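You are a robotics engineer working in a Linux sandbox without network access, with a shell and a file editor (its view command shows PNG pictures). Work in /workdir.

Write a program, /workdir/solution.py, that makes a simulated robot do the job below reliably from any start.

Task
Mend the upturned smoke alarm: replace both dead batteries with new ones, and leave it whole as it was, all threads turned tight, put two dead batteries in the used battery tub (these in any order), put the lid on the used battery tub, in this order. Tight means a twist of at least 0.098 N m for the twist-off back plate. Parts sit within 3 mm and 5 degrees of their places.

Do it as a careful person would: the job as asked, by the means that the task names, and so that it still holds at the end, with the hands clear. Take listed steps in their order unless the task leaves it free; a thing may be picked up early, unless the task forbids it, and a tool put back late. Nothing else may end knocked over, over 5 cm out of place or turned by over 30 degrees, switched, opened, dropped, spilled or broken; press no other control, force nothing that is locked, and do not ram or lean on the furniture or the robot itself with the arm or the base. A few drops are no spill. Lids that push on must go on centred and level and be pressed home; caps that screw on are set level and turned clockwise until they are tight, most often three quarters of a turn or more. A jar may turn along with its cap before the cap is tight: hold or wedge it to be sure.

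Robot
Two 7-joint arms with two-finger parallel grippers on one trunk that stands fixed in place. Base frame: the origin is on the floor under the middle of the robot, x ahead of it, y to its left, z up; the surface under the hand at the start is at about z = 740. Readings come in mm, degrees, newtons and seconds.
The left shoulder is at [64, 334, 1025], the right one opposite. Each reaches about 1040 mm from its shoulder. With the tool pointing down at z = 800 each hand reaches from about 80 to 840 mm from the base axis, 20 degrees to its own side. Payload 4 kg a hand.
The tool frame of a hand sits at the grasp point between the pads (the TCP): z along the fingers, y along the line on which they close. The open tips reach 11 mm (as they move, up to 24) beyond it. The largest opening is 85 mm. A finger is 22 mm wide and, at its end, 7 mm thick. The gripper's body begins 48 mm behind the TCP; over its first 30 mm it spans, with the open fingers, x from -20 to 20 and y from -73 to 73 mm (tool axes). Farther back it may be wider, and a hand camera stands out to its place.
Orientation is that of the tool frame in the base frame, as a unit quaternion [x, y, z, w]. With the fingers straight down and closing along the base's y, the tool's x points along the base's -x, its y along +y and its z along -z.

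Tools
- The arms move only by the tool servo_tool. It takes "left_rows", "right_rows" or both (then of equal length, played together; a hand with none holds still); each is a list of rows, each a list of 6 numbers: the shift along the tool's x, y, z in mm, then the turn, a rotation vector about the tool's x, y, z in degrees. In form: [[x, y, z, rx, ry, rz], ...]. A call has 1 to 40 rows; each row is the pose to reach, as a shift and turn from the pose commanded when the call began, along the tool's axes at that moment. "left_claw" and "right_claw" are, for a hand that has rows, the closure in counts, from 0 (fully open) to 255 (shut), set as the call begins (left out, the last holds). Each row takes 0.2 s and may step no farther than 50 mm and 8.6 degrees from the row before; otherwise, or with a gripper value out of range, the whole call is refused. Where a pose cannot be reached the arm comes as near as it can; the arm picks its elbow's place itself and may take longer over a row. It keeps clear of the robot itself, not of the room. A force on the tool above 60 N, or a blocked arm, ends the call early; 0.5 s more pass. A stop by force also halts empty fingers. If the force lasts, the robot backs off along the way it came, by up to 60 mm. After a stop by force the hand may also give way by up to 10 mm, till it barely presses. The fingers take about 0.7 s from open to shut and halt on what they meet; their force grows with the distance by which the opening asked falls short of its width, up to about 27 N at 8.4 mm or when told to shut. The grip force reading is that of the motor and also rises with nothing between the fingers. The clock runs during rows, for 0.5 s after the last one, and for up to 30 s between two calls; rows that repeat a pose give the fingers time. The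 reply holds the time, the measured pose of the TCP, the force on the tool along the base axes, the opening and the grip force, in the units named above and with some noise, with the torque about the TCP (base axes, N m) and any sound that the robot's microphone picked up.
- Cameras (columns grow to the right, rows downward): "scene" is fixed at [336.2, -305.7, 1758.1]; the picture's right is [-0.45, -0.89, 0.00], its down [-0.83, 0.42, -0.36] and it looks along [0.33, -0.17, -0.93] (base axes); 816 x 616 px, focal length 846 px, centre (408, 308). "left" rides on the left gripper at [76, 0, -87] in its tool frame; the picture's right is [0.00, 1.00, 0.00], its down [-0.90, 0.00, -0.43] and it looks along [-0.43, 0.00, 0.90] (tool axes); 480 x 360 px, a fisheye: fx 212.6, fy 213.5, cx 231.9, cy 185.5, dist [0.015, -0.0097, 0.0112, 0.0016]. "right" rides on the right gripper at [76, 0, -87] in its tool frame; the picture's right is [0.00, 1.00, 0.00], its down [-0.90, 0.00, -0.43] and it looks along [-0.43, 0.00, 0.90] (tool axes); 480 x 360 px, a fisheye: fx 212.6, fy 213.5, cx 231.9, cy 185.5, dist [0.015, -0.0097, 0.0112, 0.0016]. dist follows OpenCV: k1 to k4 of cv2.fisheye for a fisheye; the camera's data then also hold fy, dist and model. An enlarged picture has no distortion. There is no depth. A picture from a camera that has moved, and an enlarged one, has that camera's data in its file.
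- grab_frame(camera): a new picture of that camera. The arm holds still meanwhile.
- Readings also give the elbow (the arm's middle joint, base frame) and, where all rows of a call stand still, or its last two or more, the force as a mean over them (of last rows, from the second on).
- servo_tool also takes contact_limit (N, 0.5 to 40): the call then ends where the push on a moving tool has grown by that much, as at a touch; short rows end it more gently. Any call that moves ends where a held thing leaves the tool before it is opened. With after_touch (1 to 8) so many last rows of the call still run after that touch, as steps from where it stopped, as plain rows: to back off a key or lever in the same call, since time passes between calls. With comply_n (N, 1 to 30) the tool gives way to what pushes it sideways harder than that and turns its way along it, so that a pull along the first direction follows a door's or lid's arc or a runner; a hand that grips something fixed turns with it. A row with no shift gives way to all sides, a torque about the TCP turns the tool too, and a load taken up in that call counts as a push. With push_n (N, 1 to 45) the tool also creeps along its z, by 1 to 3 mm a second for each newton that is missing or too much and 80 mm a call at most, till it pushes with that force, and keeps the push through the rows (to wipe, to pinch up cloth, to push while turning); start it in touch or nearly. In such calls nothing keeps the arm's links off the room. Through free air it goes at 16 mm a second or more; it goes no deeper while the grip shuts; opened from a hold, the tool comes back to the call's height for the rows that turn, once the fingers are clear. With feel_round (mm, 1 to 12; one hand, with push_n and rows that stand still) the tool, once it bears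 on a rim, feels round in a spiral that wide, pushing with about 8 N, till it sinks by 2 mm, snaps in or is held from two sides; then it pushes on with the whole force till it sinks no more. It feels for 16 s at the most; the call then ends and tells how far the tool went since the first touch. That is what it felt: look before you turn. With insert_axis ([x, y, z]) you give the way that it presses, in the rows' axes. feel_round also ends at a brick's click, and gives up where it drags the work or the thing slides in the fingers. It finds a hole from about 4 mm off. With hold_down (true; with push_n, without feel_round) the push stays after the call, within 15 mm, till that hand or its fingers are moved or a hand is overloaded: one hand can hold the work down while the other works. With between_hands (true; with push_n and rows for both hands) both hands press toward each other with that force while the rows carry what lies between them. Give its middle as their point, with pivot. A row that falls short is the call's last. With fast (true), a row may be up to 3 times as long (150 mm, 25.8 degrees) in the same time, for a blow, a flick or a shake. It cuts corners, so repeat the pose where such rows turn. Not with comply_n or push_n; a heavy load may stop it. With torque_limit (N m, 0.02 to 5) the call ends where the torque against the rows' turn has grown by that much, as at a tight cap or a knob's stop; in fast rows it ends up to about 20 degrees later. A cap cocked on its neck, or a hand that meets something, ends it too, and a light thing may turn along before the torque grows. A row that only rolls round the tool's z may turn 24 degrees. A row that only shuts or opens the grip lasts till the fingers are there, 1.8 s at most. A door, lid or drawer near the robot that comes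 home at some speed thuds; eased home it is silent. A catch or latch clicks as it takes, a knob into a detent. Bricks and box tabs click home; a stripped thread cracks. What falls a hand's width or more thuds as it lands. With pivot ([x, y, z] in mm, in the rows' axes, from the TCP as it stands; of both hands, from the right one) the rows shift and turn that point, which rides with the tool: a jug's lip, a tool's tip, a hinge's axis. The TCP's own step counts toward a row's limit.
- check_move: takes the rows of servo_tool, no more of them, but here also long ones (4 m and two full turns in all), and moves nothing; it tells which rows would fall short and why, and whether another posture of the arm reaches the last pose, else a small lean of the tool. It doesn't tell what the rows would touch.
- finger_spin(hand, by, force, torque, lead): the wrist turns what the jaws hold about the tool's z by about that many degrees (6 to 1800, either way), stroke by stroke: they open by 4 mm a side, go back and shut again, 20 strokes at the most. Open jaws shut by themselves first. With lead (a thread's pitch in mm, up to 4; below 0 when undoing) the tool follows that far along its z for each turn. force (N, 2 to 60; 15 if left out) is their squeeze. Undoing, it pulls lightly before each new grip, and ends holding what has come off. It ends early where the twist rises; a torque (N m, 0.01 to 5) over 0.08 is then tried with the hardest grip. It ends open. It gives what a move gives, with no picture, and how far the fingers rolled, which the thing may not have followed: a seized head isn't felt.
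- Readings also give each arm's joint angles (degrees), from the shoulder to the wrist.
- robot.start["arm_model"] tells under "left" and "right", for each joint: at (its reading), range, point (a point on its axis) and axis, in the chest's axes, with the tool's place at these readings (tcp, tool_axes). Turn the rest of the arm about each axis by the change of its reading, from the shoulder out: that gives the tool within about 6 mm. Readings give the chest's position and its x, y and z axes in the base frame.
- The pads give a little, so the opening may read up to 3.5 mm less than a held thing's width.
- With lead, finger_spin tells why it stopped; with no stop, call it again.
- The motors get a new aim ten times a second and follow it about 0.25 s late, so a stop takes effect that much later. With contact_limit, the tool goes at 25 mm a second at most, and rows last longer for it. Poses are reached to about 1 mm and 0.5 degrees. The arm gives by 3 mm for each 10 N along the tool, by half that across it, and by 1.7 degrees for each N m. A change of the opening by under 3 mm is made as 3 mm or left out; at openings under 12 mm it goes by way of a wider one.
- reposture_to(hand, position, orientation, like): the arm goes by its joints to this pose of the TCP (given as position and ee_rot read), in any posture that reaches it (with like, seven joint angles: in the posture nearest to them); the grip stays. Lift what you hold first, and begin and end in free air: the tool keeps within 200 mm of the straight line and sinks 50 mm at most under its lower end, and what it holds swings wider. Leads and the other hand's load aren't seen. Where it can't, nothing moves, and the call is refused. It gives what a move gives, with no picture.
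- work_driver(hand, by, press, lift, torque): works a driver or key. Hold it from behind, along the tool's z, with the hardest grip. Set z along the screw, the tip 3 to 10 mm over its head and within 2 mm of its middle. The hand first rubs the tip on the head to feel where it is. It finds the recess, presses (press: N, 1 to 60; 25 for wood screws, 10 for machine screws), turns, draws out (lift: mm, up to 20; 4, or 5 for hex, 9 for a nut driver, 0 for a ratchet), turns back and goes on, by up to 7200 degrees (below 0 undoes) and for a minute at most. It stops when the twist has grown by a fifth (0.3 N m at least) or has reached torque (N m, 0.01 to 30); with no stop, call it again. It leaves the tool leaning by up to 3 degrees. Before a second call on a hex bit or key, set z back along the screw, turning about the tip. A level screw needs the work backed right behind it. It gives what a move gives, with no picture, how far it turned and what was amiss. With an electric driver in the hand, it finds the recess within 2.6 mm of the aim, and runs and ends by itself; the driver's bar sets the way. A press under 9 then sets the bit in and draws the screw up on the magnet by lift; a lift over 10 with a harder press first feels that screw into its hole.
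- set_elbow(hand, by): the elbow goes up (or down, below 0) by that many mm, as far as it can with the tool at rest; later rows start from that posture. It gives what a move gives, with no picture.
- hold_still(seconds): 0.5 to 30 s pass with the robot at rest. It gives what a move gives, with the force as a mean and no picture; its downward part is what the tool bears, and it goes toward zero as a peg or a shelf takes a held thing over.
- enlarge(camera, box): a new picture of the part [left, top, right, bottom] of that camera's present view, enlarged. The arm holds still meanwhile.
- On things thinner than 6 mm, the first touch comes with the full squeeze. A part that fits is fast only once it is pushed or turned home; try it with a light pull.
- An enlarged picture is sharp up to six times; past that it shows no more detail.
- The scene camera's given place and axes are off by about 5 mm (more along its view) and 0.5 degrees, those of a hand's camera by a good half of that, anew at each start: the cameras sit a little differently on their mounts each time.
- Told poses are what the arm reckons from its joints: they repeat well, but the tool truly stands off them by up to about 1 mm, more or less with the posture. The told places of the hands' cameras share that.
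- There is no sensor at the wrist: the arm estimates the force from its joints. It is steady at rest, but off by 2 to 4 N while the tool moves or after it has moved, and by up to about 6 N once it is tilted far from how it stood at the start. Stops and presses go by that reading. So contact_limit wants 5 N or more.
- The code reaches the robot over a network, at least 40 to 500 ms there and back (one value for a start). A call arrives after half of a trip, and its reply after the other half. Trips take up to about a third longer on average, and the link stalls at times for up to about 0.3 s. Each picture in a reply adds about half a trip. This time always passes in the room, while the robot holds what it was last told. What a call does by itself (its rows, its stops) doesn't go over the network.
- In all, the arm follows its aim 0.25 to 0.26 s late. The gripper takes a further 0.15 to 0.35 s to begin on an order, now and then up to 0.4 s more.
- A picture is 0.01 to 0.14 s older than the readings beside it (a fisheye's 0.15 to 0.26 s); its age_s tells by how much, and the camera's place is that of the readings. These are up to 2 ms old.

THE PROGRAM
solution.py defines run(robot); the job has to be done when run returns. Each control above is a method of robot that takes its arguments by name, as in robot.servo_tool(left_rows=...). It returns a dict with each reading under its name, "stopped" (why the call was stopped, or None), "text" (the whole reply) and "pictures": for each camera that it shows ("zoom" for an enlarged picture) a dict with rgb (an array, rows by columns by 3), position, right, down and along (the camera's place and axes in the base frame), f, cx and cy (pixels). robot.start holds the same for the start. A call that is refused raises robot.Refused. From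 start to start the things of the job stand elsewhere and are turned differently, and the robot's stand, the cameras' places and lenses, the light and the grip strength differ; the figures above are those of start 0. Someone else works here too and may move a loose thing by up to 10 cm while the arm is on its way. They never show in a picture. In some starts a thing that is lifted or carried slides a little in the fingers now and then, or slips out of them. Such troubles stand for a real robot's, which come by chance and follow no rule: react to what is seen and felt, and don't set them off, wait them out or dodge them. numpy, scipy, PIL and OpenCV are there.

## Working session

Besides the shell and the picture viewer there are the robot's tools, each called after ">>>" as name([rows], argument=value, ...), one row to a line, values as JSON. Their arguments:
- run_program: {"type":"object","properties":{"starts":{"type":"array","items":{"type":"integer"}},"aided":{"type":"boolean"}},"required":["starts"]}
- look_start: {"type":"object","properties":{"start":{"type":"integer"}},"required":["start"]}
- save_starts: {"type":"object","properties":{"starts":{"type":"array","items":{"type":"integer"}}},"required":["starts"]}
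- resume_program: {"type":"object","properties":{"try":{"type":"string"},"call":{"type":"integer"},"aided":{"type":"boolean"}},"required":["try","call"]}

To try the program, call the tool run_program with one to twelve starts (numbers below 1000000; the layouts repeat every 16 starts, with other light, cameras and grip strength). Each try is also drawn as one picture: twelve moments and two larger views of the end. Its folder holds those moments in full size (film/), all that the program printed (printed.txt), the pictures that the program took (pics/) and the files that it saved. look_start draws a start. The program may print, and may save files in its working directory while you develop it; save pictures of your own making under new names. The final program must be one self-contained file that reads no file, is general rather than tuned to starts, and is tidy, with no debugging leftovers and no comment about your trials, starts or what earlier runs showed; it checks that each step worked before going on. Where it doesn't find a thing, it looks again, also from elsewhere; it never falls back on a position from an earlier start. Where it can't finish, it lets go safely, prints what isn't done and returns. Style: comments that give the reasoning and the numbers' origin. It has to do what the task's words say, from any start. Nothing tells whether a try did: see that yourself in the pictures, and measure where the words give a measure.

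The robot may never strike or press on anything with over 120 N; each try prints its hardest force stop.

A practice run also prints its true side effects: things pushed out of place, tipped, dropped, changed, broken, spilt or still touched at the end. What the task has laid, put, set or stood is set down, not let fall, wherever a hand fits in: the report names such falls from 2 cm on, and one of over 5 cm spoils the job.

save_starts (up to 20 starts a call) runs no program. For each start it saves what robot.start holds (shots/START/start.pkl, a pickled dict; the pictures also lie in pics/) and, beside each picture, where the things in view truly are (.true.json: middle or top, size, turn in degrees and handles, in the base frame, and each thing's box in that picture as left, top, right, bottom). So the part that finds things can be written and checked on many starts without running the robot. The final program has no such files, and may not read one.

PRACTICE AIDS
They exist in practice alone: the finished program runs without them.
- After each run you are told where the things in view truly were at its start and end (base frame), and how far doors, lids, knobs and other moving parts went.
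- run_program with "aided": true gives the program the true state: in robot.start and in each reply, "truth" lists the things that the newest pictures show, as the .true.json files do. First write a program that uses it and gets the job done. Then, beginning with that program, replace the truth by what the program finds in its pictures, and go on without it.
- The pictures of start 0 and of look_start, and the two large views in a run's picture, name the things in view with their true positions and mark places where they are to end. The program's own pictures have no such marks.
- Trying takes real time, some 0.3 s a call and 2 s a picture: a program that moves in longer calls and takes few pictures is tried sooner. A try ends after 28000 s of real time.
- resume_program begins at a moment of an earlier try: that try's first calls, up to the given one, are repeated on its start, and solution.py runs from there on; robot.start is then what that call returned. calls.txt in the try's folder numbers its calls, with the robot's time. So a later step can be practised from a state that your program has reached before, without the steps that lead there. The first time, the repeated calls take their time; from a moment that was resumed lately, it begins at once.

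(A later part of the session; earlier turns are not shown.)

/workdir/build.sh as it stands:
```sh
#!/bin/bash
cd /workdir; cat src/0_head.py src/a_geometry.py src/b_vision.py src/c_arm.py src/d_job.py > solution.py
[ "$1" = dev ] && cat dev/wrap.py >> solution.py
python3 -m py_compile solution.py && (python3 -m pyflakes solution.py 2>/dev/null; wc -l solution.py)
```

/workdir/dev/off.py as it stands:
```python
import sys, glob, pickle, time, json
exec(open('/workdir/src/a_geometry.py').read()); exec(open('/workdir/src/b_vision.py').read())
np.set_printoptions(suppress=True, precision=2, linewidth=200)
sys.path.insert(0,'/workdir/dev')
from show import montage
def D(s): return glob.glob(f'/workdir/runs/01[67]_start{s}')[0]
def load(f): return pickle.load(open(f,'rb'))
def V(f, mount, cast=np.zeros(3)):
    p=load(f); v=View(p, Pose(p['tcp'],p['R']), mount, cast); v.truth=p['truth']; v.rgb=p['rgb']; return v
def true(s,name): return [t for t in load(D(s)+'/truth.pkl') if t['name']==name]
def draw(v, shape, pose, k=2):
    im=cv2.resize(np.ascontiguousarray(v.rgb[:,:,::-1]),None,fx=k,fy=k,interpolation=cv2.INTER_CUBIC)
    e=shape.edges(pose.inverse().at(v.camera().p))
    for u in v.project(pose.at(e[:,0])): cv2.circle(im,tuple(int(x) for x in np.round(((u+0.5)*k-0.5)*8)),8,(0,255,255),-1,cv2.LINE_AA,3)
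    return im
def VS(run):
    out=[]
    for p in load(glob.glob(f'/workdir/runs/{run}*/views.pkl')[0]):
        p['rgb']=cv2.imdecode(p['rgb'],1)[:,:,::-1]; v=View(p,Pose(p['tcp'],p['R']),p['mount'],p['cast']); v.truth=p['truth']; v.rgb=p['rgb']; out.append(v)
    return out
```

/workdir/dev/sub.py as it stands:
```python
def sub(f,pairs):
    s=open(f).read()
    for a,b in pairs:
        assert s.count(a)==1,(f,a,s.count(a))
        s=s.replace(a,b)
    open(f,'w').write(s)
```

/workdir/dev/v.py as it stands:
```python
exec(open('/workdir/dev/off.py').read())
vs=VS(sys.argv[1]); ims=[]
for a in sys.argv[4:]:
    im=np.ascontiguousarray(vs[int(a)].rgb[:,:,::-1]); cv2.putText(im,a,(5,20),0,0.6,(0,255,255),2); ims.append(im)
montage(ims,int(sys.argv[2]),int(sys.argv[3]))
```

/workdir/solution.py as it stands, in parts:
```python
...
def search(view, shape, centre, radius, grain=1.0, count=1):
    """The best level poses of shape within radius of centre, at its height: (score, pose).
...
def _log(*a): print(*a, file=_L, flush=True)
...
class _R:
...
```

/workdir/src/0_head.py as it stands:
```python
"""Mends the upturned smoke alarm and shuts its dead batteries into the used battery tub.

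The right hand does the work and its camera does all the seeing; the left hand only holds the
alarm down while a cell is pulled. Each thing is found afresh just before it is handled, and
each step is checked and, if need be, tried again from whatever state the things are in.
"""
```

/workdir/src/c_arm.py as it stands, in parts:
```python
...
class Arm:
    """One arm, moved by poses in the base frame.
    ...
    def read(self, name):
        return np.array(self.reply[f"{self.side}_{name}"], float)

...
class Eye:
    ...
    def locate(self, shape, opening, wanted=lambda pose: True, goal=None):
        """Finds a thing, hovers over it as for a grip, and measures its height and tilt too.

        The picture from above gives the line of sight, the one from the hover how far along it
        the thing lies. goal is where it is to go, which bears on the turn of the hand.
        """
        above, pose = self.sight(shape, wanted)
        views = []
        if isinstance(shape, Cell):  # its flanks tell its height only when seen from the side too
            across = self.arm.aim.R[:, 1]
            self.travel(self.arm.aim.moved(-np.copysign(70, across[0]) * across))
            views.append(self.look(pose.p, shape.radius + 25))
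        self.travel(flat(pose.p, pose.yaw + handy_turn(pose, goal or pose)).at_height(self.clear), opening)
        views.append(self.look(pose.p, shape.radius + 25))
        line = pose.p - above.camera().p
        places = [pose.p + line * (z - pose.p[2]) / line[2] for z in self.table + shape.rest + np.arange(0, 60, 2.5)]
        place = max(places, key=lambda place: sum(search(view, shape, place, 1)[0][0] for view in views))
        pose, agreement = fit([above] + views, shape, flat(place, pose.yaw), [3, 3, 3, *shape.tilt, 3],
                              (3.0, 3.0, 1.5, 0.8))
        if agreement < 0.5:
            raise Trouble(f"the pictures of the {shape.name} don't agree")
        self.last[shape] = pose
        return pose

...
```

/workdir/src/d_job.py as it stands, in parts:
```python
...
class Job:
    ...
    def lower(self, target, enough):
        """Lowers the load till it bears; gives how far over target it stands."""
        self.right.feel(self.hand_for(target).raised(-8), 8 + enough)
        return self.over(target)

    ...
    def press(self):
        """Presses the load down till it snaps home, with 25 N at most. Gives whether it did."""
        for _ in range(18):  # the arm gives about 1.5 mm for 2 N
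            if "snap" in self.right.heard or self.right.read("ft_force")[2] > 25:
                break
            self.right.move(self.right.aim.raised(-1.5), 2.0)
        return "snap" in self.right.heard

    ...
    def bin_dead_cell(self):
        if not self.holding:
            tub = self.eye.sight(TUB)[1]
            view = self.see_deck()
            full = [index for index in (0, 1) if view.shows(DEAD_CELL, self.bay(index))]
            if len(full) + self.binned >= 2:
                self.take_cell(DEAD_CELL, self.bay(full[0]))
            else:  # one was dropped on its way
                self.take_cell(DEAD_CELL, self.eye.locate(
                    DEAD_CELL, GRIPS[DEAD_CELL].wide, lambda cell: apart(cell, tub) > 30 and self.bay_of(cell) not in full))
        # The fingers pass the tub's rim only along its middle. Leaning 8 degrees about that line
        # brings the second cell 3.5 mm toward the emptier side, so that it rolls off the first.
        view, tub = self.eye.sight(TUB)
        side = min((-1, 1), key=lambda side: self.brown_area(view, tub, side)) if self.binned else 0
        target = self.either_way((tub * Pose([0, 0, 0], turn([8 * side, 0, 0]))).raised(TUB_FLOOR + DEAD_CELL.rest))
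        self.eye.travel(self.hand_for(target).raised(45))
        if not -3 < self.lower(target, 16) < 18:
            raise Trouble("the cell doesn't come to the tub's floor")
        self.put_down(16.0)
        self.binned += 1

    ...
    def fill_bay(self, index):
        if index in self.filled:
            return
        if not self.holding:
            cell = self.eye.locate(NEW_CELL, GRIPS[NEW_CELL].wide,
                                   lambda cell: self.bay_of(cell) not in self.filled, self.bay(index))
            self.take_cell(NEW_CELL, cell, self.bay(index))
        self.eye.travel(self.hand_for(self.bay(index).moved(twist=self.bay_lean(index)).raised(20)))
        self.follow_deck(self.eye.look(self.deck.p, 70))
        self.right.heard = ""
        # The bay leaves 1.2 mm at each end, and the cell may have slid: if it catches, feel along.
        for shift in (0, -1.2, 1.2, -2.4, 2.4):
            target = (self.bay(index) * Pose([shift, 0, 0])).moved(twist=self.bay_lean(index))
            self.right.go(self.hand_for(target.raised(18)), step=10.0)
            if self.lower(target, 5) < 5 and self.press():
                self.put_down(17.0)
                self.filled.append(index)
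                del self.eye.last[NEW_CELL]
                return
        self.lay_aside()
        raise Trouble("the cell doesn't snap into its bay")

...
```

```bash
cd /workdir && cat > /tmp/e.py <<'E'
exec(open('dev/sub.py').read())
sub('src/c_arm.py',[("""        place = max(places, key=lambda place: sum(search(view, shape, place, 1)[0][0] for view in views))
""","""        place = max(places, key=lambda place: sum(search(view, shape, place, 1)[0][0] for view in views))
        place = search(views[-1], shape, place, 8)[0][1].p
""")])
sub('src/d_job.py',[("if self.lower(target, 5) < 5 and self.press():","if self.lower(target, 8) < 8 and self.press():  # caught on the deck, it stands 13 mm high"),
("if not -3 < self.lower(target, 16) < 18:","if not -3 < self.lower(target, 22) < 22:  # on the other cell it stands 14 mm high, on the rim 31")])
E
python3 /tmp/e.py
cat > dev/fault.py <<'E'

# ======================================================================== DEV ONLY: drops
import os as _os
_rng = np.random.default_rng(int.from_bytes(_os.urandom(4), 'little'))
_F = dict(grips=0, since=0, plan={})
for _g in FAULT_GRIPS:
    _F['plan'][_g] = (int(_rng.choice(FAULT_CALLS[_g])), float(_rng.uniform(0.25, 1.0)))
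_log('FAULTS', _F['plan'], _os.getcwd())
_shut = Arm.shut
def _shut2(self, width):
    _shut(self, width); _F['since'] = 0
    key = {54.0: 'plate', 58.0: 'lid'}.get(width) or ('new' if _F.get('new') else 'dead')
    _F['key'] = key + str(_F.get('n' + key, 1))
Arm.shut = _shut2
def _mark(name, key, n):
    g = getattr(Job, name)
    def f(self, *a):
        _F['new'] = key == 'new'; _F['n' + key] = n(self, *a); return g(self, *a)
    setattr(Job, name, f)
_mark('take_plate_off', 'plate', lambda s: 1); _mark('seat_plate', 'plate', lambda s: 2); _mark('lock_plate', 'plate', lambda s: 3)
_mark('bin_dead_cell', 'dead', lambda s: s.binned + 1); _mark('fill_bay', 'new', lambda s, i: i + 1)
_get = _R.__getattr__
def _get2(s, n):
    f = _get(s, n)
    if n != 'servo_tool': return f
    def h(**k):
        if 'right_rows' in k and _F.get('key') in _F['plan'] and k.get('right_claw') != 255:
            _F['since'] += 1
            call, frac = _F['plan'][_F['key']]
            if _F['since'] == call:
                del _F['plan'][_F['key']]
                rows = k['right_rows']; m = max(1, int(round((len(rows) - 2) * frac)))
                r = f(right_rows=rows[:m])
                _log('DROP', _F['key'], r['right_position'])
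                f(right_rows=[[0] * 6], right_claw=int((85.4 - r['right_opening'] - 5) / 0.337))
                f(right_rows=[[0] * 6] * 3)
                r = dict(f(right_rows=[[0] * 6], right_claw=255)); r['stopped'] = 'the held thing left the tool'
                return r
        return f(**k)
    return h
_R.__getattr__ = _get2
E
cat > fault.sh <<'E'
#!/bin/bash
cd /workdir; ./build.sh dev
echo "FAULT_GRIPS = $1
FAULT_CALLS = dict(plate1=[3,4], dead1=[2,3,4], dead2=[2,3,4], new1=[1,1,2], new2=[1,1,2], plate2=[1,2], lid1=[1,2,3])" >> solution.py
cat dev/fault.py >> solution.py; python3 -m py_compile solution.py
E
chmod +x fault.sh; ./fault.sh "['dead1','new1','lid1']"; sed -n 108,150p runs/026_start59/log.txt | cut -c1-120
```

```text
1218 solution.py
      #61 t106 r [ 650.5 -419.7  849.5] y90.8 F [ 0.9 -0.3  0.6] Tz 0.06 op 17.9 {'right_claw': 201}  
> hold_alarm
      #62 t109 l [ 580.3 -329.3  832.5] y128.1 F [-1.3  1.8 -1.9] Tz -0.19 op 0.0   
      #63 t111 l [ 602.4 -357.   812.1] y127.5 F [ 1.2  2.7 -2.6] Tz -0.48 op 0.0   
> feel [ 612.6 -370.5  801.9] y127.9 l[-47.3 -36.9] 14
      #64 t113 l [ 608.8 -365.1  806.4] y127.5 F [-0.2  3.9 -0.9] Tz -0.4 op 0.0 {'contact_limit': 6} (left hand): the f
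<  feel 7.96
      #65 t114 l [ 609.1 -365.5  806.1] y127.5 F [-11.   17.7   6.6] Tz -0.39 op 0.0 {'push_n': 20, 'hold_down': True}  
      #66 view 22
    fit open alarm 1 [ 651.4 -420.7  790.3] y-89.4 l[0. 0.] q0.79  TRUE d=[ 0.4 -0.7 19.3] dy=-0.4 tilt 0
> grip dead battery [ 636.8 -420.8  782.8] y-89.4 l[0. 0.] None 17.50 [-0.  3. -0.]
      #67 t117 r [ 638.4 -421.6  848.5] y90.5 F [-0.3  0.9  1.5] Tz 0.08 op 17.9 {'right_claw': 201}  
      #68 t118 r [ 638.4 -420.4  819.7] y90.5 F [0.2 0.3 1.7] Tz -0.04 op 17.9   
> feel [ 637.8 -420.8  802.2] y90.6 l[-0.  3.] 2.00
      #69 t120 r [ 638.2 -420.9  802.7] y90.4 F [-0.8 -1.6  2.2] Tz 0.12 op 17.9 {'contact_limit': 6}  
<  feel 0.50
      #70 t122 r [ 637.5 -420.6  802.4] y90.4 F [-0.5 -0.6  2.9] Tz 0.09 op 14.0 {'right_claw': 255}  
   held [ -0.2   0.  -19.6] y180.0 l[ 0.  -0.2]  TRUE d=[ 0.4  0.1 -0.2] dy=-0.6 tilt 0
      #71 t124 r [ 638.2 -420.8  814.8] y90.4 F [ 2.1 -0.7  0. ] Tz -0.04 op 14.0   heard: pop
      #72 t126 r [ 637.9 -421.   850.4] y90.4 F [ 0.6 -1.7  1.2] Tz -0.01 op 14.0   
      #73 t128 l [ 585.4 -335.7  827.4] y127.5 F [ 2.2  1.3 -2.2] Tz -0.41 op 0.0   
      #74 t129 l [ 583.3 -331.5  831.3] y127.5 F [ 1.5  2.  -1.8] Tz -0.51 op 0.0   
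      #75 t133 l [ 374.2   98.8 1040.4] y130.2 F [ 1.1  0.5 -1.2] Tz 0.08 op 0.0 {'left_claw': 255}  
      #76 t134 l [ 376.3  100.4 1039.3] y130.2 F [-0.3  0.9 -0.7] Tz 0.22 op 0.0 {'left_claw': 255}  
> inspect tub [ 382.8 -200.7  774.9] y40.5 l[0. 0.] 
      #77 t139 r [ 314.7 -258.9  850.1] y-139.3 F [ 0.6 -1.7 -0.7] Tz 0.25 op 14.0   
      #78 view 23
<  inspect ( [ 382.8 -200.7  774.9] y41.0 l[0. 0.])
    fit tub 1 [ 382.8 -200.7  774.9] y40.6 l[0. 0.] q0.68  TRUE d=[ 0.8 -0.7 16.9] dy=179.6 tilt 0
      #79 t141 r [ 383.  -201.1  849.9] y-139.4 F [ 0.2 -2.1  1.3] Tz 0.0 op 14.0   
      #80 t143 r [ 382.6 -200.9  815.3] y-139.4 F [ 0.5 -0.5  2.2] Tz 0.35 op 14.0   
> lower [ 382.8 -200.7  750.7] y40.6 l[0. 0.] 16
> feel [ 382.6 -200.8  762.3] y-139.4 l[ 0.1 -0.1] 24
      #81 t147 r [ 383.  -200.7  770.3] y-139.4 F [0.3 0.  2.6] Tz 0.09 op 14.0 {'contact_limit': 6}  (right hand): the 
<  feel 7.99
<  lower -0.01
> put_down 16.00
      #82 t148 r [ 383.  -200.8  770.3] y-139.4 F [0.5 0.1 2.4] Tz 0.09 op 14.0   
      #83 t150 r [ 382.9 -200.8  770.3] y-139.4 F [0.4 0.1 1.9] Tz 0.1 op 14.0 {'right_claw': 206}  
      #84 t151 r [ 382.9 -200.8  770.3] y-139.4 F [0.5 0.  1.9] Tz 0.09 op 16.8   
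      #85 t153 r [ 382.4 -200.7  790.3] y-139.4 F [-0.2 -2.4 -0.8] Tz 0.21 op 16.8   
      #86 t154 r [ 382.  -200.9  849.3] y-139.4 F [ 0.2 -1.4 -0.2] Tz 0.24 op 16.8   
> count_binned
```

>>> run_program(starts=[60,61,62,63,64,65], aided=true)

```text
start 60: the program ran to its end; ended at 1235 s after 738 calls; force stops 0; side effects: none; picture: runs/027_start60/film.png
truly, at the start (base frame, mm): fresh battery middle [513.0, -544.0, 751.0], turned -95.0 degrees; fresh battery middle [561.0, -548.0, 751.0], turned 85.0 degrees; twist-off back plate middle [650.0, -420.0, 795.0], turned -90.0 degrees; dead battery middle [665.0, -421.0, 783.0], turned -90.0 degrees; used battery tub top [407.0, -392.0, 744.0], turned -16.0 degrees; used battery tub middle [407.0, -392.0, 758.0], turned -16.0 degrees; orange terminal plug middle [546.0, -41.0, 756.0], turned -90.0 degrees; yellow terminal plug middle [546.0, -93.0, 756.0], turned -90.0 degrees; white terminal plug middle [546.0, 11.0, 756.0], turned -90.0 degrees; red fuse carrier middle [604.0, -41.0, 756.0], turned -90.0 degrees; red fuse carrier middle [604.0, -93.0, 756.0], turned -90.0 degrees; grey relay middle [604.0, 11.0, 758.0], turned -90.0 degrees; blue terminal plug middle [546.0, 63.0, 756.0], turned -90.0 degrees; grey relay middle [604.0, 63.0, 758.0], turned -90.0 degrees; brass thumb nut middle [662.0, -41.0, 753.0], turned -90.0 degrees; wing nut middle [662.0, -93.0, 755.0], turned -90.0 degrees
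truly, at the end (base frame, mm): fresh battery middle [513.0, -544.0, 751.0], turned -95.0 degrees; fresh battery middle [561.0, -548.0, 751.0], turned 85.0 degrees; twist-off back plate middle [670.0, -343.0, 773.0], turned -106.0 degrees; dead battery middle [636.0, -421.0, 783.0], turned -89.0 degrees; dead battery middle [665.0, -421.0, 783.0], turned -89.0 degrees; used battery tub top [407.0, -392.0, 744.0], turned -16.0 degrees; used battery tub middle [407.0, -392.0, 758.0], turned -16.0 degrees; upturned smoke alarm middle [650.0, -420.0, 771.0], turned -89.0 degrees; small clear tray middle [537.0, -546.0, 746.0], turned -95.0 degrees; green tub lid middle [570.0, -278.0, 745.0], turned -66.0 degrees; blue terminal plug middle [546.0, 63.0, 756.0], turned -90.0 degrees; battery leaflet middle [869.0, -436.0, 873.0], turned -93.0 degrees; white terminal plug middle [546.0, 11.0, 756.0], turned -90.0 degrees; orange terminal plug middle [546.0, -41.0, 756.0], turned -90.0 degrees; grey relay middle [604.0, 63.0, 758.0], turned -90.0 degrees; yellow terminal plug middle [546.0, -93.0, 756.0], turned -90.0 degrees
While trying to take the back plate off: it slipped out of the fingers
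While trying to take the back plate off: the back plate is nowhere to be seen
While trying to take the back plate off: the back plate is nowhere to be seen
While trying to take the back plate off: the back plate is nowhere to be seen
While trying to take the back plate off: the back plate is nowhere to be seen
While trying to take the back plate off: the back plate is nowhere to be seen
While trying to take the back plate off: the back plate is nowhere to be seen
While trying to take the back plate off: the back plate is nowhere to be seen
While trying to take the back plate off: the back plate is nowhere to be seen
While trying to take the back plate off: the back plate is nowhere to be seen
While trying to take the back plate off: the back plate is nowhere to be seen
While trying to take the back plate off: the back plate is nowhere to be seen
While trying to take the back plate off: the back plate is nowhere to be seen
While trying to take the back plate off: the back plate is nowhere to be seen
Not done: take the back plate off; put the first dead battery in the tub; put the second dead battery in the tub; fit the first new battery; fit the second new battery; set the back plate on; twist the back plate tight; put the lid on the tub

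start 61: the program ran to its end; ended at 604 s after 354 calls; force stops 0; side effects: none; picture: runs/027_start61/film.png
truly, at the start (base frame, mm): fresh battery middle [655.0, -555.0, 751.0], turned -90.0 degrees; fresh battery middle [703.0, -554.0, 751.0], turned 90.0 degrees; twist-off back plate middle [650.0, -420.0, 795.0], turned -90.0 degrees; dead battery middle [664.0, -421.0, 783.0], turned -90.0 degrees; used battery tub top [573.0, -236.0, 744.0], turned 62.0 degrees; used battery tub middle [573.0, -236.0, 758.0], turned 62.0 degrees; orange terminal plug middle [546.0, -41.0, 756.0], turned -90.0 degrees; yellow terminal plug middle [546.0, -93.0, 756.0], turned -90.0 degrees; white terminal plug middle [546.0, 11.0, 756.0], turned -90.0 degrees; red fuse carrier middle [604.0, -41.0, 756.0], turned -90.0 degrees; red fuse carrier middle [604.0, -93.0, 756.0], turned -90.0 degrees; blue terminal plug middle [546.0, 63.0, 756.0], turned -90.0 degrees; grey relay middle [604.0, 11.0, 758.0], turned -90.0 degrees; grey relay middle [604.0, 63.0, 758.0], turned -90.0 degrees; upturned smoke alarm middle [650.0, -420.0, 771.0], turned -90.0 degrees; brass thumb nut middle [662.0, -41.0, 753.0], turned -90.0 degrees
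truly, at the end (base frame, mm): fresh battery middle [635.0, -420.0, 783.0], turned -92.0 degrees; fresh battery middle [664.0, -421.0, 783.0], turned -91.0 degrees; twist-off back plate middle [650.0, -420.0, 795.0], turned -93.0 degrees; used battery tub top [570.0, -237.0, 744.0], turned 62.0 degrees; used battery tub middle [570.0, -237.0, 758.0], turned 62.0 degrees; green tub lid middle [570.0, -237.0, 773.0], turned -118.0 degrees; yellow terminal plug middle [546.0, -93.0, 756.0], turned -90.0 degrees; red fuse carrier middle [604.0, -93.0, 756.0], turned -90.0 degrees; wing nut middle [662.0, -93.0, 755.0], turned -90.0 degrees; upturned smoke alarm middle [650.0, -420.0, 771.0], turned -92.0 degrees; orange terminal plug middle [546.0, -41.0, 756.0], turned -90.0 degrees; red fuse carrier middle [604.0, -41.0, 756.0], turned -90.0 degrees; brass thumb nut middle [662.0, -41.0, 753.0], turned -90.0 degrees; display unit middle [733.0, -67.0, 757.0], turned -90.0 degrees; dark parts holder middle [645.0, -15.0, 748.0], turned -90.0 degrees; white terminal plug middle [546.0, 11.0, 756.0], turned -90.0 degrees
While trying to put the first dead battery in the tub: it slipped out of the fingers
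While trying to fit the first new battery: it slipped out of the fingers
While trying to put the lid on the tub: it slipped out of the fingers
While trying to put the lid on the tub: it slipped out of the fingers
While trying to put the lid on the tub: the lid doesn't snap on
The job is done.

start 62: the program ran to its end; ended at 380 s after 242 calls; force stops 0; side effects: none; picture: runs/027_start62/film.png
truly, at the start (base frame, mm): fresh battery middle [550.0, -503.0, 751.0], turned -114.0 degrees; fresh battery middle [593.0, -523.0, 751.0], turned 66.0 degrees; twist-off back plate middle [700.0, -420.0, 795.0], turned -90.0 degrees; dead battery middle [715.0, -421.0, 783.0], turned -90.0 degrees; used battery tub top [540.0, -256.0, 744.0], turned 78.0 degrees; used battery tub middle [540.0, -256.0, 758.0], turned 78.0 degrees; small clear tray middle [571.0, -513.0, 746.0], turned -114.0 degrees; white terminal plug middle [596.0, 11.0, 756.0], turned -90.0 degrees; orange terminal plug middle [596.0, -41.0, 756.0], turned -90.0 degrees; blue terminal plug middle [596.0, 63.0, 756.0], turned -90.0 degrees; yellow terminal plug middle [596.0, -93.0, 756.0], turned -90.0 degrees; grey relay middle [654.0, 11.0, 758.0], turned -90.0 degrees; red fuse carrier middle [654.0, -41.0, 756.0], turned -90.0 degrees; grey relay middle [654.0, 63.0, 758.0], turned -90.0 degrees; red fuse carrier middle [654.0, -93.0, 756.0], turned -90.0 degrees; upturned smoke alarm middle [700.0, -420.0, 771.0], turned -90.0 degrees
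truly, at the end (base frame, mm): fresh battery middle [541.0, -512.0, 751.0], turned -105.0 degrees; fresh battery middle [591.0, -522.0, 751.0], turned 65.0 degrees; twist-off back plate middle [567.0, -384.0, 744.0], turned -90.0 degrees; dead battery middle [544.0, -257.0, 751.0], turned -103.0 degrees; dead battery middle [529.0, -253.0, 751.0], turned -99.0 degrees; used battery tub top [541.0, -256.0, 744.0], turned 77.0 degrees; used battery tub middle [541.0, -256.0, 758.0], turned 77.0 degrees; small clear tray middle [569.0, -512.0, 746.0], turned -115.0 degrees; upturned smoke alarm middle [701.0, -420.0, 771.0], turned -89.0 degrees; green tub lid middle [689.0, -239.0, 745.0], turned -75.0 degrees; blue terminal plug middle [596.0, 63.0, 756.0], turned -90.0 degrees; white terminal plug middle [596.0, 11.0, 756.0], turned -90.0 degrees; orange terminal plug middle [596.0, -41.0, 756.0], turned -90.0 degrees; grey relay middle [654.0, 63.0, 758.0], turned -90.0 degrees; grey relay middle [654.0, 11.0, 758.0], turned -90.0 degrees; yellow terminal plug middle [596.0, -93.0, 756.0], turned -90.0 degrees
While trying to put the first dead battery in the tub: it slipped out of the fingers
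While trying to fit the first new battery: it slipped out of the fingers
While trying to fit the first new battery: the jaws met 20 mm instead of 14
While trying to fit the first new battery: the jaws met 20 mm instead of 14
While trying to fit the first new battery: the jaws met 20 mm instead of 14
While trying to fit the first new battery: the jaws met 20 mm instead of 14
While trying to fit the first new battery: the jaws met 20 mm instead of 14
While trying to fit the first new battery: the jaws met 20 mm instead of 14
Not done: fit the first new battery; fit the second new battery; set the back plate on; twist the back plate tight; put the lid on the tub

start 63: the program ran to its end; ended at 760 s after 416 calls; force stops 0; side effects: none; picture: runs/027_start63/film.png
truly, at the start (base frame, mm): fresh battery middle [557.0, -598.0, 751.0], turned -53.0 degrees; fresh battery middle [596.0, -570.0, 751.0], turned 127.0 degrees; twist-off back plate middle [650.0, -420.0, 795.0], turned -90.0 degrees; dead battery middle [664.0, -421.0, 783.0], turned -90.0 degrees; used battery tub top [500.0, -338.0, 744.0], turned 48.0 degrees; used battery tub middle [500.0, -338.0, 758.0], turned 48.0 degrees; orange terminal plug middle [546.0, -41.0, 756.0], turned -90.0 degrees; white terminal plug middle [546.0, 11.0, 756.0], turned -90.0 degrees; yellow terminal plug middle [546.0, -93.0, 756.0], turned -90.0 degrees; blue terminal plug middle [546.0, 63.0, 756.0], turned -90.0 degrees; small clear tray middle [577.0, -584.0, 746.0], turned -53.0 degrees; upturned smoke alarm middle [650.0, -420.0, 771.0], turned -90.0 degrees; red fuse carrier middle [604.0, -41.0, 756.0], turned -90.0 degrees; grey relay middle [604.0, 11.0, 758.0], turned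 -90.0 degrees; red fuse carrier middle [604.0, -93.0, 756.0], turned -90.0 degrees; grey relay middle [604.0, 63.0, 758.0], turned -90.0 degrees
truly, at the end (base frame, mm): fresh battery middle [635.0, -420.0, 783.0], turned -91.0 degrees; fresh battery middle [664.0, -421.0, 783.0], turned -92.0 degrees; twist-off back plate middle [650.0, -420.0, 795.0], turned -92.0 degrees; used battery tub top [502.0, -338.0, 744.0], turned 48.0 degrees; used battery tub middle [502.0, -338.0, 758.0], turned 48.0 degrees; green tub lid middle [502.0, -338.0, 773.0], turned 48.0 degrees; upturned smoke alarm middle [650.0, -420.0, 771.0], turned -92.0 degrees; yellow terminal plug middle [546.0, -93.0, 756.0], turned -90.0 degrees; red fuse carrier middle [604.0, -93.0, 756.0], turned -90.0 degrees; small clear tray middle [577.0, -584.0, 746.0], turned -53.0 degrees; blue terminal plug middle [546.0, 63.0, 756.0], turned -90.0 degrees; wing nut middle [662.0, -93.0, 755.0], turned -90.0 degrees; white terminal plug middle [546.0, 11.0, 756.0], turned -90.0 degrees; orange terminal plug middle [546.0, -41.0, 756.0], turned -90.0 degrees; red fuse carrier middle [604.0, -41.0, 756.0], turned -90.0 degrees; grey relay middle [604.0, 63.0, 758.0], turned -90.0 degrees
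While trying to put the first dead battery in the tub: it slipped out of the fingers
While trying to fit the first new battery: it slipped out of the fingers
While trying to fit the first new battery: the cell doesn't snap into its bay
While trying to put the lid on the tub: it slipped out of the fingers
The job is done.

start 64: the program ran to its end; ended at 528 s after 317 calls; force stops 0; side effects: none; picture: runs/027_start64/film.png
truly, at the start (base frame, mm): fresh battery middle [664.0, -638.0, 751.0], turned -53.0 degrees; fresh battery middle [702.0, -610.0, 751.0], turned 127.0 degrees; twist-off back plate middle [700.0, -420.0, 795.0], turned -90.0 degrees; dead battery middle [715.0, -421.0, 783.0], turned -90.0 degrees; used battery tub top [693.0, -233.0, 744.0], turned 92.0 degrees; used battery tub middle [693.0, -233.0, 758.0], turned 92.0 degrees; white terminal plug middle [596.0, 11.0, 756.0], turned -90.0 degrees; orange terminal plug middle [596.0, -41.0, 756.0], turned -90.0 degrees; blue terminal plug middle [596.0, 63.0, 756.0], turned -90.0 degrees; small clear tray middle [683.0, -624.0, 746.0], turned -53.0 degrees; yellow terminal plug middle [596.0, -93.0, 756.0], turned -90.0 degrees; grey relay middle [654.0, 11.0, 758.0], turned -90.0 degrees; red fuse carrier middle [654.0, -41.0, 756.0], turned -90.0 degrees; upturned smoke alarm middle [700.0, -420.0, 771.0], turned -90.0 degrees; grey relay middle [654.0, 63.0, 758.0], turned -90.0 degrees; red fuse carrier middle [654.0, -93.0, 756.0], turned -90.0 degrees
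truly, at the end (base frame, mm): fresh battery middle [686.0, -420.0, 783.0], turned -91.0 degrees; fresh battery middle [715.0, -421.0, 783.0], turned -91.0 degrees; twist-off back plate middle [700.0, -420.0, 795.0], turned -92.0 degrees; used battery tub top [694.0, -233.0, 744.0], turned 92.0 degrees; used battery tub middle [694.0, -233.0, 758.0], turned 92.0 degrees; green tub lid middle [694.0, -233.0, 773.0], turned -88.0 degrees; wing nut middle [712.0, -93.0, 755.0], turned -90.0 degrees; red fuse carrier middle [654.0, -93.0, 756.0], turned -90.0 degrees; upturned smoke alarm middle [700.0, -420.0, 771.0], turned -91.0 degrees; yellow terminal plug middle [596.0, -93.0, 756.0], turned -90.0 degrees; display unit middle [783.0, -67.0, 757.0], turned -90.0 degrees; brass thumb nut middle [712.0, -41.0, 753.0], turned -90.0 degrees; red fuse carrier middle [654.0, -41.0, 756.0], turned -90.0 degrees; orange terminal plug middle [596.0, -41.0, 756.0], turned -90.0 degrees; dark parts holder middle [695.0, -15.0, 748.0], turned -90.0 degrees; grey relay middle [654.0, 11.0, 758.0], turned -90.0 degrees
While trying to put the first dead battery in the tub: it slipped out of the fingers
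While trying to fit the first new battery: it slipped out of the fingers
While trying to put the lid on the tub: it slipped out of the fingers
The job is done.

start 65: the program ran to its end; ended at 520 s after 282 calls; force stops 0; side effects: none; picture: runs/027_start65/film.png
truly, at the start (base frame, mm): fresh battery middle [583.0, -548.0, 751.0], turned -97.0 degrees; fresh battery middle [631.0, -555.0, 751.0], turned 83.0 degrees; twist-off back plate middle [650.0, -420.0, 795.0], turned -90.0 degrees; dead battery middle [636.0, -421.0, 783.0], turned -90.0 degrees; dead battery middle [665.0, -421.0, 783.0], turned -90.0 degrees; used battery tub top [573.0, -245.0, 744.0], turned -117.0 degrees; used battery tub middle [573.0, -245.0, 758.0], turned -117.0 degrees; orange terminal plug middle [546.0, -41.0, 756.0], turned -90.0 degrees; yellow terminal plug middle [546.0, -93.0, 756.0], turned -90.0 degrees; white terminal plug middle [546.0, 11.0, 756.0], turned -90.0 degrees; red fuse carrier middle [604.0, -41.0, 756.0], turned -90.0 degrees; red fuse carrier middle [604.0, -93.0, 756.0], turned -90.0 degrees; blue terminal plug middle [546.0, 63.0, 756.0], turned -90.0 degrees; grey relay middle [604.0, 11.0, 758.0], turned -90.0 degrees; grey relay middle [604.0, 63.0, 758.0], turned -90.0 degrees; brass thumb nut middle [662.0, -41.0, 753.0], turned -90.0 degrees
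truly, at the end (base frame, mm): fresh battery middle [636.0, -420.0, 783.0], turned -91.0 degrees; fresh battery middle [665.0, -421.0, 783.0], turned -92.0 degrees; twist-off back plate middle [650.0, -420.0, 795.0], turned -93.0 degrees; used battery tub top [575.0, -246.0, 744.0], turned -117.0 degrees; used battery tub middle [575.0, -246.0, 758.0], turned -117.0 degrees; green tub lid middle [575.0, -246.0, 773.0], turned -117.0 degrees; yellow terminal plug middle [546.0, -93.0, 756.0], turned -90.0 degrees; red fuse carrier middle [604.0, -93.0, 756.0], turned -90.0 degrees; upturned smoke alarm middle [650.0, -420.0, 771.0], turned -91.0 degrees; wing nut middle [662.0, -93.0, 755.0], turned -90.0 degrees; orange terminal plug middle [546.0, -41.0, 756.0], turned -90.0 degrees; red fuse carrier middle [604.0, -41.0, 756.0], turned -90.0 degrees; brass thumb nut middle [662.0, -41.0, 753.0], turned -90.0 degrees; display unit middle [733.0, -67.0, 757.0], turned -90.0 degrees; dark parts holder middle [645.0, -15.0, 748.0], turned -90.0 degrees; grey relay middle [604.0, 11.0, 758.0], turned -90.0 degrees
While trying to put the first dead battery in the tub: it slipped out of the fingers
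While trying to fit the first new battery: it slipped out of the fingers
While trying to put the lid on the tub: it slipped out of the fingers
The job is done.
```

```bash
cd /workdir && grep -h "FAULTS\|DROP" runs/027_start*/log.txt | cut -c1-200; n=$(grep -n "slipped" runs/027_start60/log.txt | head -1 | cut -d: -f1); sed -n "$((n-17)),$((n+10))p" runs/027_start60/log.txt | cut -c1-170; python3 dev/v.py 027_start60 3 420 16 17 18 19 20 21
```

```text
FAULTS {'dead1': (2, 0.7717440222443173), 'new1': (1, 0.7211067493768876), 'lid1': (1, 0.8370259428799015)} /workdir/runs/027_start60
FAULTS {'dead1': (3, 0.32307146642997336), 'new1': (1, 0.7475576923505571), 'lid1': (3, 0.7580509668972357)} /workdir/runs/027_start61
DROP dead1 [628.8, -333.0, 849.5]
DROP new1 [654.6, -554.3, 829.8]
DROP lid1 [586.9, -208.7, 849.9]
FAULTS {'dead1': (2, 0.5752871925987523), 'new1': (1, 0.9334809496657054), 'lid1': (2, 0.7406614694644069)} /workdir/runs/027_start62
DROP dead1 [687.0, -420.7, 831.2]
DROP new1 [550.1, -503.3, 849.6]
FAULTS {'dead1': (3, 0.8338247704246972), 'new1': (1, 0.58161266859346), 'lid1': (3, 0.854981967573686)} /workdir/runs/027_start63
DROP dead1 [473.5, -407.6, 850.6]
DROP new1 [558.3, -597.7, 810.1]
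DROP lid1 [499.8, -338.7, 848.7]
FAULTS {'dead1': (2, 0.595159057814306), 'new1': (1, 0.9217788374192797), 'lid1': (1, 0.40076702818361937)} /workdir/runs/027_start64
DROP dead1 [688.0, -420.4, 831.7]
DROP new1 [663.9, -637.7, 848.7]
DROP lid1 [786.0, -216.5, 797.1]
FAULTS {'dead1': (4, 0.9513888042300771), 'new1': (1, 0.435922547790212), 'lid1': (2, 0.41228343143365004)} /workdir/runs/027_start65
DROP dead1 [573.3, -243.9, 849.9]
DROP new1 [583.6, -547.0, 811.2]
DROP lid1 [674.4, -215.9, 850.4]
> grip back plate [ 650.4 -419.1  796.1] y-90.3 l[-0.1 -0.2] [ 650.4 -419.1  795.8] y-90.2 l[0. 0.]
      #35 t67 r [ 649.8 -419.3  849.9] y89.8 F [2.5 0.9 0.7] Tz 0.07 op 63.4 {'right_claw': 66}  
      #36 t69 r [ 650.9 -419.   831. ] y89.8 F [0.8 0.4 3.1] Tz -0.05 op 63.4   
> feel [ 650.4 -419.1  813.3] y89.7 l[0. 0.] 2.00
      #37 t71 r [ 650.1 -419.6  813.1] y89.8 F [ 0.7 -1.3  1.9] Tz 0.1 op 63.4 {'contact_limit': 6}  
<  feel -0.16
      #38 t73 r [ 650.5 -420.   813.9] y89.5 F [ 0.2 -2.1  3.8] Tz 0.07 op 54.1 {'right_claw': 255}  
   held [  0.8   0.  -17.8] y180.0 l[0.  0.1]  TRUE d=[0.4 0.9 1.1] dy=-0.5 tilt 0
> undo_plate
      #39 t75 r [ 650.3 -419.8  814.2] y124.6 F [ 0.2 -0.1  3.1] Tz 0.02 op 54.1   
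      #40 t77 r [ 650.5 -418.8  820.2] y124.6 F [1.9 0.4 0.4] Tz -0.18 op 54.1   
      #41 view 16
    fit rim 1 [ 650.3 -419.4  790.1] y-90.2 l[0. 0.] q0.47  TRUE d=[ 0.3  0.6 19.1] dy=-1.2 tilt 0
    fit rim 1 [ 650.9 -419.7  795.8] y-90.2 l[0. 0.] q0.29  TRUE d=[ 0.9  0.3 24.8] dy=-1.2 tilt 0
> lay_aside
      #42 t79 r [ 650.6 -419.6  850.5] y124.6 F [ 0.3  0.5 -0.1] Tz -0.09 op 54.1   
      #43 t81 r [ 675.6 -326.9  850.3] y104.5 F [ 2.8 -1.2  0. ] Tz -0.14 op 0.0  (right hand): the held thing left the tool; the comma 
<  lay_aside TROUBLE it slipped out of the fingers
<  take_plate_off TROUBLE it slipped out of the fingers
> withdraw
> plate_is_off
> inspect back plate [ 675.3 -326.1  832.5] y-75.5 l[-0.1  0.1] 
      #44 t83 r [ 652.6 -239.1  850.1] y104.6 F [ 0.2 -0.6  1.6] Tz -0.17 op 45.1 {'right_claw': 120}  
      #45 view 17
      #46 t86 r [ 689.7 -258.2  849.6] y76.8 F [ 2.3 -0.9  0.8] Tz 0.1 op 45.1 {'right_claw': 120}  
      #47 view 18
> inspect back plate [ 760.3 -326.1  832.5] y-75.5 l[-0.1  0.1] 
      #48 t90 r [ 737.5 -239.1  849.6] y104.5 F [ 1.8 -1.9  1.7] Tz -0.02 op 45.1 {'right_claw': 120}  
```

View /workdir/v.png

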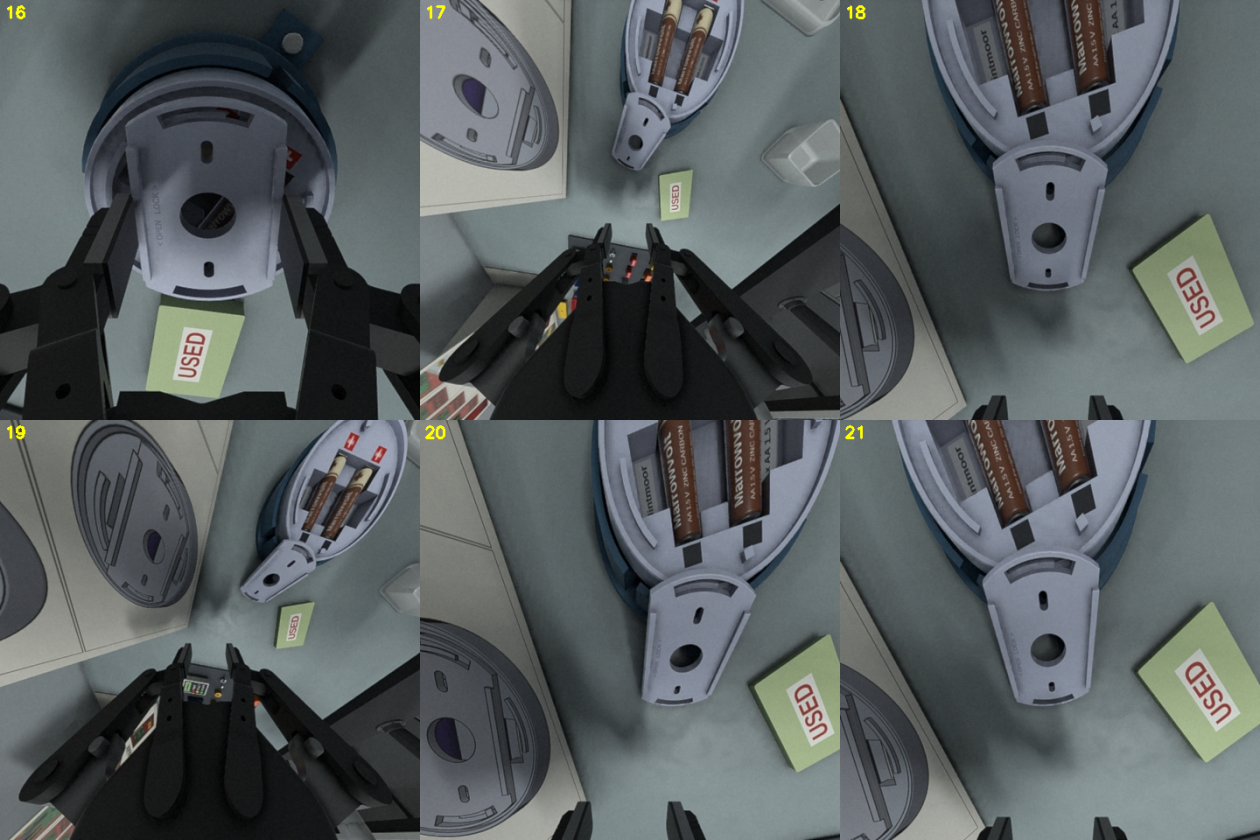

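```bash
cd /workdir && n=$(grep -n "DROP lid" runs/027_start61/log.txt | head -1 | cut -d: -f1); sed -n "$n,\$p" runs/027_start61/log.txt | grep -v "^> feel\|^<  feel\|inspect" | cut -c1-150 | head -75
```

```text
DROP lid1 [586.9, -208.7, 849.9]
      #280 t471 r [ 586.9 -208.7  849.7] y62.2 F [2.  0.5 1.2] Tz -0.03 op 62.3 {'right_claw': 67}  
      #281 t472 r [ 586.9 -208.7  849.8] y62.2 F [2.  0.4 1.1] Tz -0.03 op 62.3   
      #282 t474 r [ 586.9 -208.7  849.7] y62.2 F [1.9 0.4 1.1] Tz -0.04 op 0.0 {'right_claw': 255}  
<  close_tub TROUBLE it slipped out of the fingers
> withdraw
> tub_is_closed
<  tub_is_closed False
> close_tub
> locate lid 72.00
      #283 t476 r [ 628.5 -129.7  849.5] y62.1 F [0.4 0.9 0.2] Tz -0.07 op 45.6 {'right_claw': 120}  
      #284 view 61
    fit lid 1 [ 589.1 -204.3  788.8] y61.5 l[0. 0.] q0.46  TRUE d=[-1.9 -1.3 14.8] dy=179.5 tilt 9
      #285 t481 r [ 595.  -194.8  850.6] y-141.8 F [1.8 0.4 0.7] Tz 0.04 op 71.6 {'right_claw': 40}  
      #286 t483 r [ 589.7 -204.8  850.7] y-118.4 F [ 0.9 -0.5  0.7] Tz 0.12 op 71.6 {'right_claw': 40}  
      #287 view 62
    fit lid 2 [ 590.6 -202.1  780.5] y61.5 l[-6.3  2.9] q0.75  TRUE d=[-0.4  0.9  6.5] dy=179.5 tilt 9
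<  locate [ 590.6 -202.1  780.5] y61.5 l[-6.3  2.9]
> grip lid [ 590.6 -202.1  780.5] y61.5 l[-6.3  2.9]
      #288 t488 r [ 592.4 -199.   849.9] y-118.4 F [1.2 1.5 0.3] Tz -0.01 op 71.6 {'right_claw': 40}  
      #289 t489 r [ 592.1 -198.6  808.5] y-118.4 F [1.8 0.7 0.9] Tz -0.05 op 71.6   
      #290 t491 r [ 591.1 -201.4  791.3] y-118.4 F [1.3 1.  0.3] Tz -0.01 op 71.6 {'contact_limit': 6}  
      #291 t493 r [ 591.6 -201.1  791.3] y-118.4 F [1.7 0.8 2.1] Tz 0.03 op 58.0 {'right_claw': 255}  
   held [  0.    0.  -10.8] y180.0 l[0.  0.1]  TRUE d=[0.1 0.6 6.5] dy=179.6 tilt 9
      #292 t495 r [ 591.  -201.   850.1] y-118.4 F [0.7 0.5 0.7] Tz -0.09 op 58.0   
      #293 t500 r [ 610.7 -164.3  849.8] y91.6 F [-0.8 -0.9  0.3] Tz -0.13 op 58.0   
      #294 t502 r [ 615.1 -156.4  850.1] y62.5 F [1.7 1.7 0.9] Tz 0.01 op 0.0  (right hand): the held thing left the tool; the comma 
<  close_tub TROUBLE it slipped out of the fingers
> withdraw
> tub_is_closed
<  tub_is_closed False
> close_tub
> locate lid 72.00
      #295 t503 r [656.2 -76.8 849.4] y62.4 F [-0.4  0.   2. ] Tz 0.07 op 44.8 {'right_claw': 120}  
      #296 view 63
      #297 t509 r [ 589.1 -229.9  850. ] y-141.6 F [-0.5  1.5  1. ] Tz -0.03 op 44.8 {'right_claw': 120}  
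      #298 t510 r [ 579.4 -253.   849.7] y-118.7 F [ 0.4  2.5 -1. ] Tz 0.02 op 44.8 {'right_claw': 120}  
      #299 view 64
    fit lid 1 [ 622.9 -176.8  763.8] y61.9 l[0. 0.] q0.32  TRUE d=[-0.1 -1.8 -1.2] dy=0.9 tilt 22
      #300 t513 r [ 622.3 -176.6  849.7] y-118.2 F [ 0.8 -0.1  1.9] Tz -0.08 op 71.6 {'right_claw': 40}  
      #301 view 65
    fit lid 2 [ 623.8 -174.1  767.7] y60.6 l[-12.1   9.9] q0.62  TRUE d=[0.8 0.9 2.7] dy=-0.4 tilt 22
<  locate [ 623.8 -174.1  767.7] y60.6 l[-12.1   9.9]
> grip lid [ 623.8 -174.1  767.7] y60.6 l[-12.1   9.9]
      #302 t518 r [ 629.  -167.7  849.8] y-119.3 F [ 0.4 -0.6 -0.4] Tz 0.04 op 71.6 {'right_claw': 40}  
      #303 t520 r [ 628.8 -168.4  795.3] y-119.3 F [ 0.2  0.  -0.4] Tz -0.09 op 71.6   
      #304 t522 r [ 625.5 -171.6  777.8] y-119.4 F [ 0.5 -0.8  0.1] Tz -0.04 op 71.6 {'contact_limit': 6}  
      #305 t524 r [ 625.4 -171.5  777.9] y-119.4 F [ 0.9 -0.6  0.3] Tz -0.03 op 58.3 {'right_claw': 255}  
   held [  0.3   0.  -10.7] y180.0 l[ 0.  -0.1]  TRUE d=[0.5 1.  2.7] dy=-0.4 tilt 22
      #306 t526 r [ 625.5 -171.9  850.2] y-119.3 F [ 1.1  2.3 -0.3] Tz -0.01 op 58.3   
      #307 t531 r [ 616.9 -159.9  849.7] y97.6 F [ 1.   0.5 -1.1] Tz 0.09 op 58.3   
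      #308 t533 r [ 614.4 -156.5  849.4] y62.1 F [2.5 0.5 2. ] Tz -0.11 op 58.3   
      #309 view 66
    fit tub 1 [ 571.1 -235.7  775. ] y62.4 l[0. 0.] q0.95  TRUE d=[-0.9  0.3 17. ] dy=-0.6 tilt 0
      #310 t535 r [ 570.7 -236.3  849.7] y62.3 F [ 1.3 -0.5  0.7] Tz -0.09 op 58.3   
      #311 t537 r [ 571.  -235.6  808.7] y62.3 F [-1.1  1.5  2. ] Tz -0.01 op 58.3   
> see_load
      #312 view 67
    fit lid 1 [ 571.4 -233.8  798.4] y-117.9 l[ 1.8 -0.9] q0.51  TRUE d=[0.4 1.2 2.4] dy=0.1 tilt 7
    fit lid 1 [ 571.5 -233.5  796.8] y-117.9 l[-0.9  0.6] q0.41  TRUE d=[0.5 1.5 0.8] dy=0.1 tilt 7
    fit lid 1 [ 567.5 -241.1  798.9] y-117.9 l[ 3.1 -1.6] q0.41  TRUE d=[-3.5 -6.1  2.9] dy=0.1 tilt 7
    fit lid 1 [ 572.2 -232.1  799.8] y-117.9 l[ 3.5 -1.8] q0.62  TRUE d=[1.2 2.9 3.8] dy=0.1 tilt 7
<  see_load 
   held [ 3.7  0.5 -8.9] y179.9 l[-0.  -4.2]  TRUE d=[1.2 2.9 3.8] dy=0.1 tilt 7
      #313 t538 r [ 570.4 -238.3  800.6] y62.7 F [ 0.4 -0.4  0.9] Tz 0.01 op 58.3   
> lower [ 571.1 -235.7  778.3] y-117.6 l[0. 0.] 3
      #314 t540 r [ 571.  -238.8  791.3] y62.7 F [0.4 0.3 1.7] Tz -0.07 op 58.3 {'contact_limit': 6} (right hand): the force on the tool changed by as
      #315 t542 r [ 570.3 -238.7  793.7] y62.7 F [ 2.1  0.7 -1.3] Tz -0.06 op 58.3   
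      #316 t543 r [ 571.  -238.4  791.6] y62.7 F [-0.2 -0.4  0.3] Tz -0.02 op 58.3 {'contact_limit': 6} (right hand): the force on the tool changed by
<  lower 4.17
> press
      #317 t544 r [ 570.  -238.8  791.3] y62.7 F [ 0.9 -0.6  2.5] Tz -0.02 op 58.3   
      #318 t546 r [ 570.4 -238.7  791. ] y62.7 F [ 0.2 -0.9  4.6] Tz 0.02 op 58.3   
      #319 t547 r [ 570.3 -238.8  790.9] y62.7 F [ 0.7 -0.6  6.6] Tz 0.01 op 58.3   
      #320 t548 r [ 570.5 -238.9  790.8] y62.7 F [ 0.5 -0.5  8. ] Tz -0.01 op 58.3   
```

```bash
cd /workdir && n=$(grep -n "DROP new" runs/027_start62/log.txt | head -1 | cut -d: -f1); sed -n "$n,\$p" runs/027_start62/log.txt | grep  "fit \|view\|op 20\|op 19" | cut -c1-150 | head -14; echo;  n=$(grep -n "DROP new" runs/027_start63/log.txt | head -1 | cut -d: -f1); sed -n "$n,\$p" runs/027_start63/log.txt | grep  "fit \|view\|held\|<  lower" | cut -c1-150 | head -18
```

```text
      #157 view 36
    fit new battery 1 [ 548.2 -507.8  772.5] y76.6 l[0. 0.] q0.39  TRUE d=[ 4.2  6.2 21.5] dy=179.6 tilt 157
      #159 view 37
      #162 view 38
    fit new battery 3 [ 544.5 -513.8  750.3] y77.0 l[ 0.3 -0.1] q0.60  TRUE d=[ 0.5  0.2 -0.7] dy=-180.0 tilt 157
      #166 t276 r [ 544.1 -513.5  769.9] y-102.9 F [-0.4 -0.5  0.5] Tz 0.11 op 20.3 {'right_claw': 255}  
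      #167 t277 r [ 544.2 -513.4  769.8] y-102.9 F [-0.2 -0.5  0.4] Tz 0.12 op 20.3   
      #173 view 39
    fit new battery 1 [ 543.5 -513.7  746.5] y77.1 l[0. 0.] q0.52  TRUE d=[ 0.5  0.3 -4.5] dy=-179.9 tilt 158
      #175 view 40
      #177 view 41
    fit new battery 3 [ 543.7 -513.1  750.4] y-103.3 l[ 0.2 -0. ] q0.73  TRUE d=[ 0.7  0.9 -0.6] dy=-0.3 tilt 158
      #181 t299 r [ 543.5 -512.7  770.4] y77.0 F [ 1.5  0.7 -0.5] Tz 0.2 op 20.3 {'right_claw': 255}  
      #182 t300 r [ 543.5 -512.8  770.4] y77.0 F [ 1.6  0.6 -0.5] Tz 0.2 op 20.3   

      #157 view 38
    fit new battery 1 [ 554.2 -594.6  772.5] y127.9 l[0. 0.] q0.44  TRUE d=[-2.8  3.4 21.5] dy=-179.1 tilt 68
      #159 view 39
      #161 view 40
    fit new battery 3 [ 557.9 -597.3  750.4] y127.2 l[-0.1 -0.1] q0.72  TRUE d=[ 0.9  0.7 -0.6] dy=-179.8 tilt 68
   held [  0.3   0.  -19.7] y0.0 l[ 0.  -0.2]  TRUE d=[ 1.1  0.9 -0.6] dy=-179.9 tilt 68
      #170 view 41
    fit open alarm 1 [ 651.1 -420.3  790.1] y-89.3 l[0. 0.] q0.68  TRUE d=[ 0.1  0.7 19.1] dy=-0.3 tilt 0
<  lower 0.11
<  lower -1.59
<  lower -1.69
<  lower 3.61
<  lower -1.48
      #247 view 42
      #249 view 43
<  lower -1.51
      #260 view 44
    fit new battery 1 [ 721.1 -540.7  746.5] y90.4 l[0. 0.] q0.76  TRUE d=[ 1.1  0.3 -0.5] dy=-179.6 tilt 68
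```

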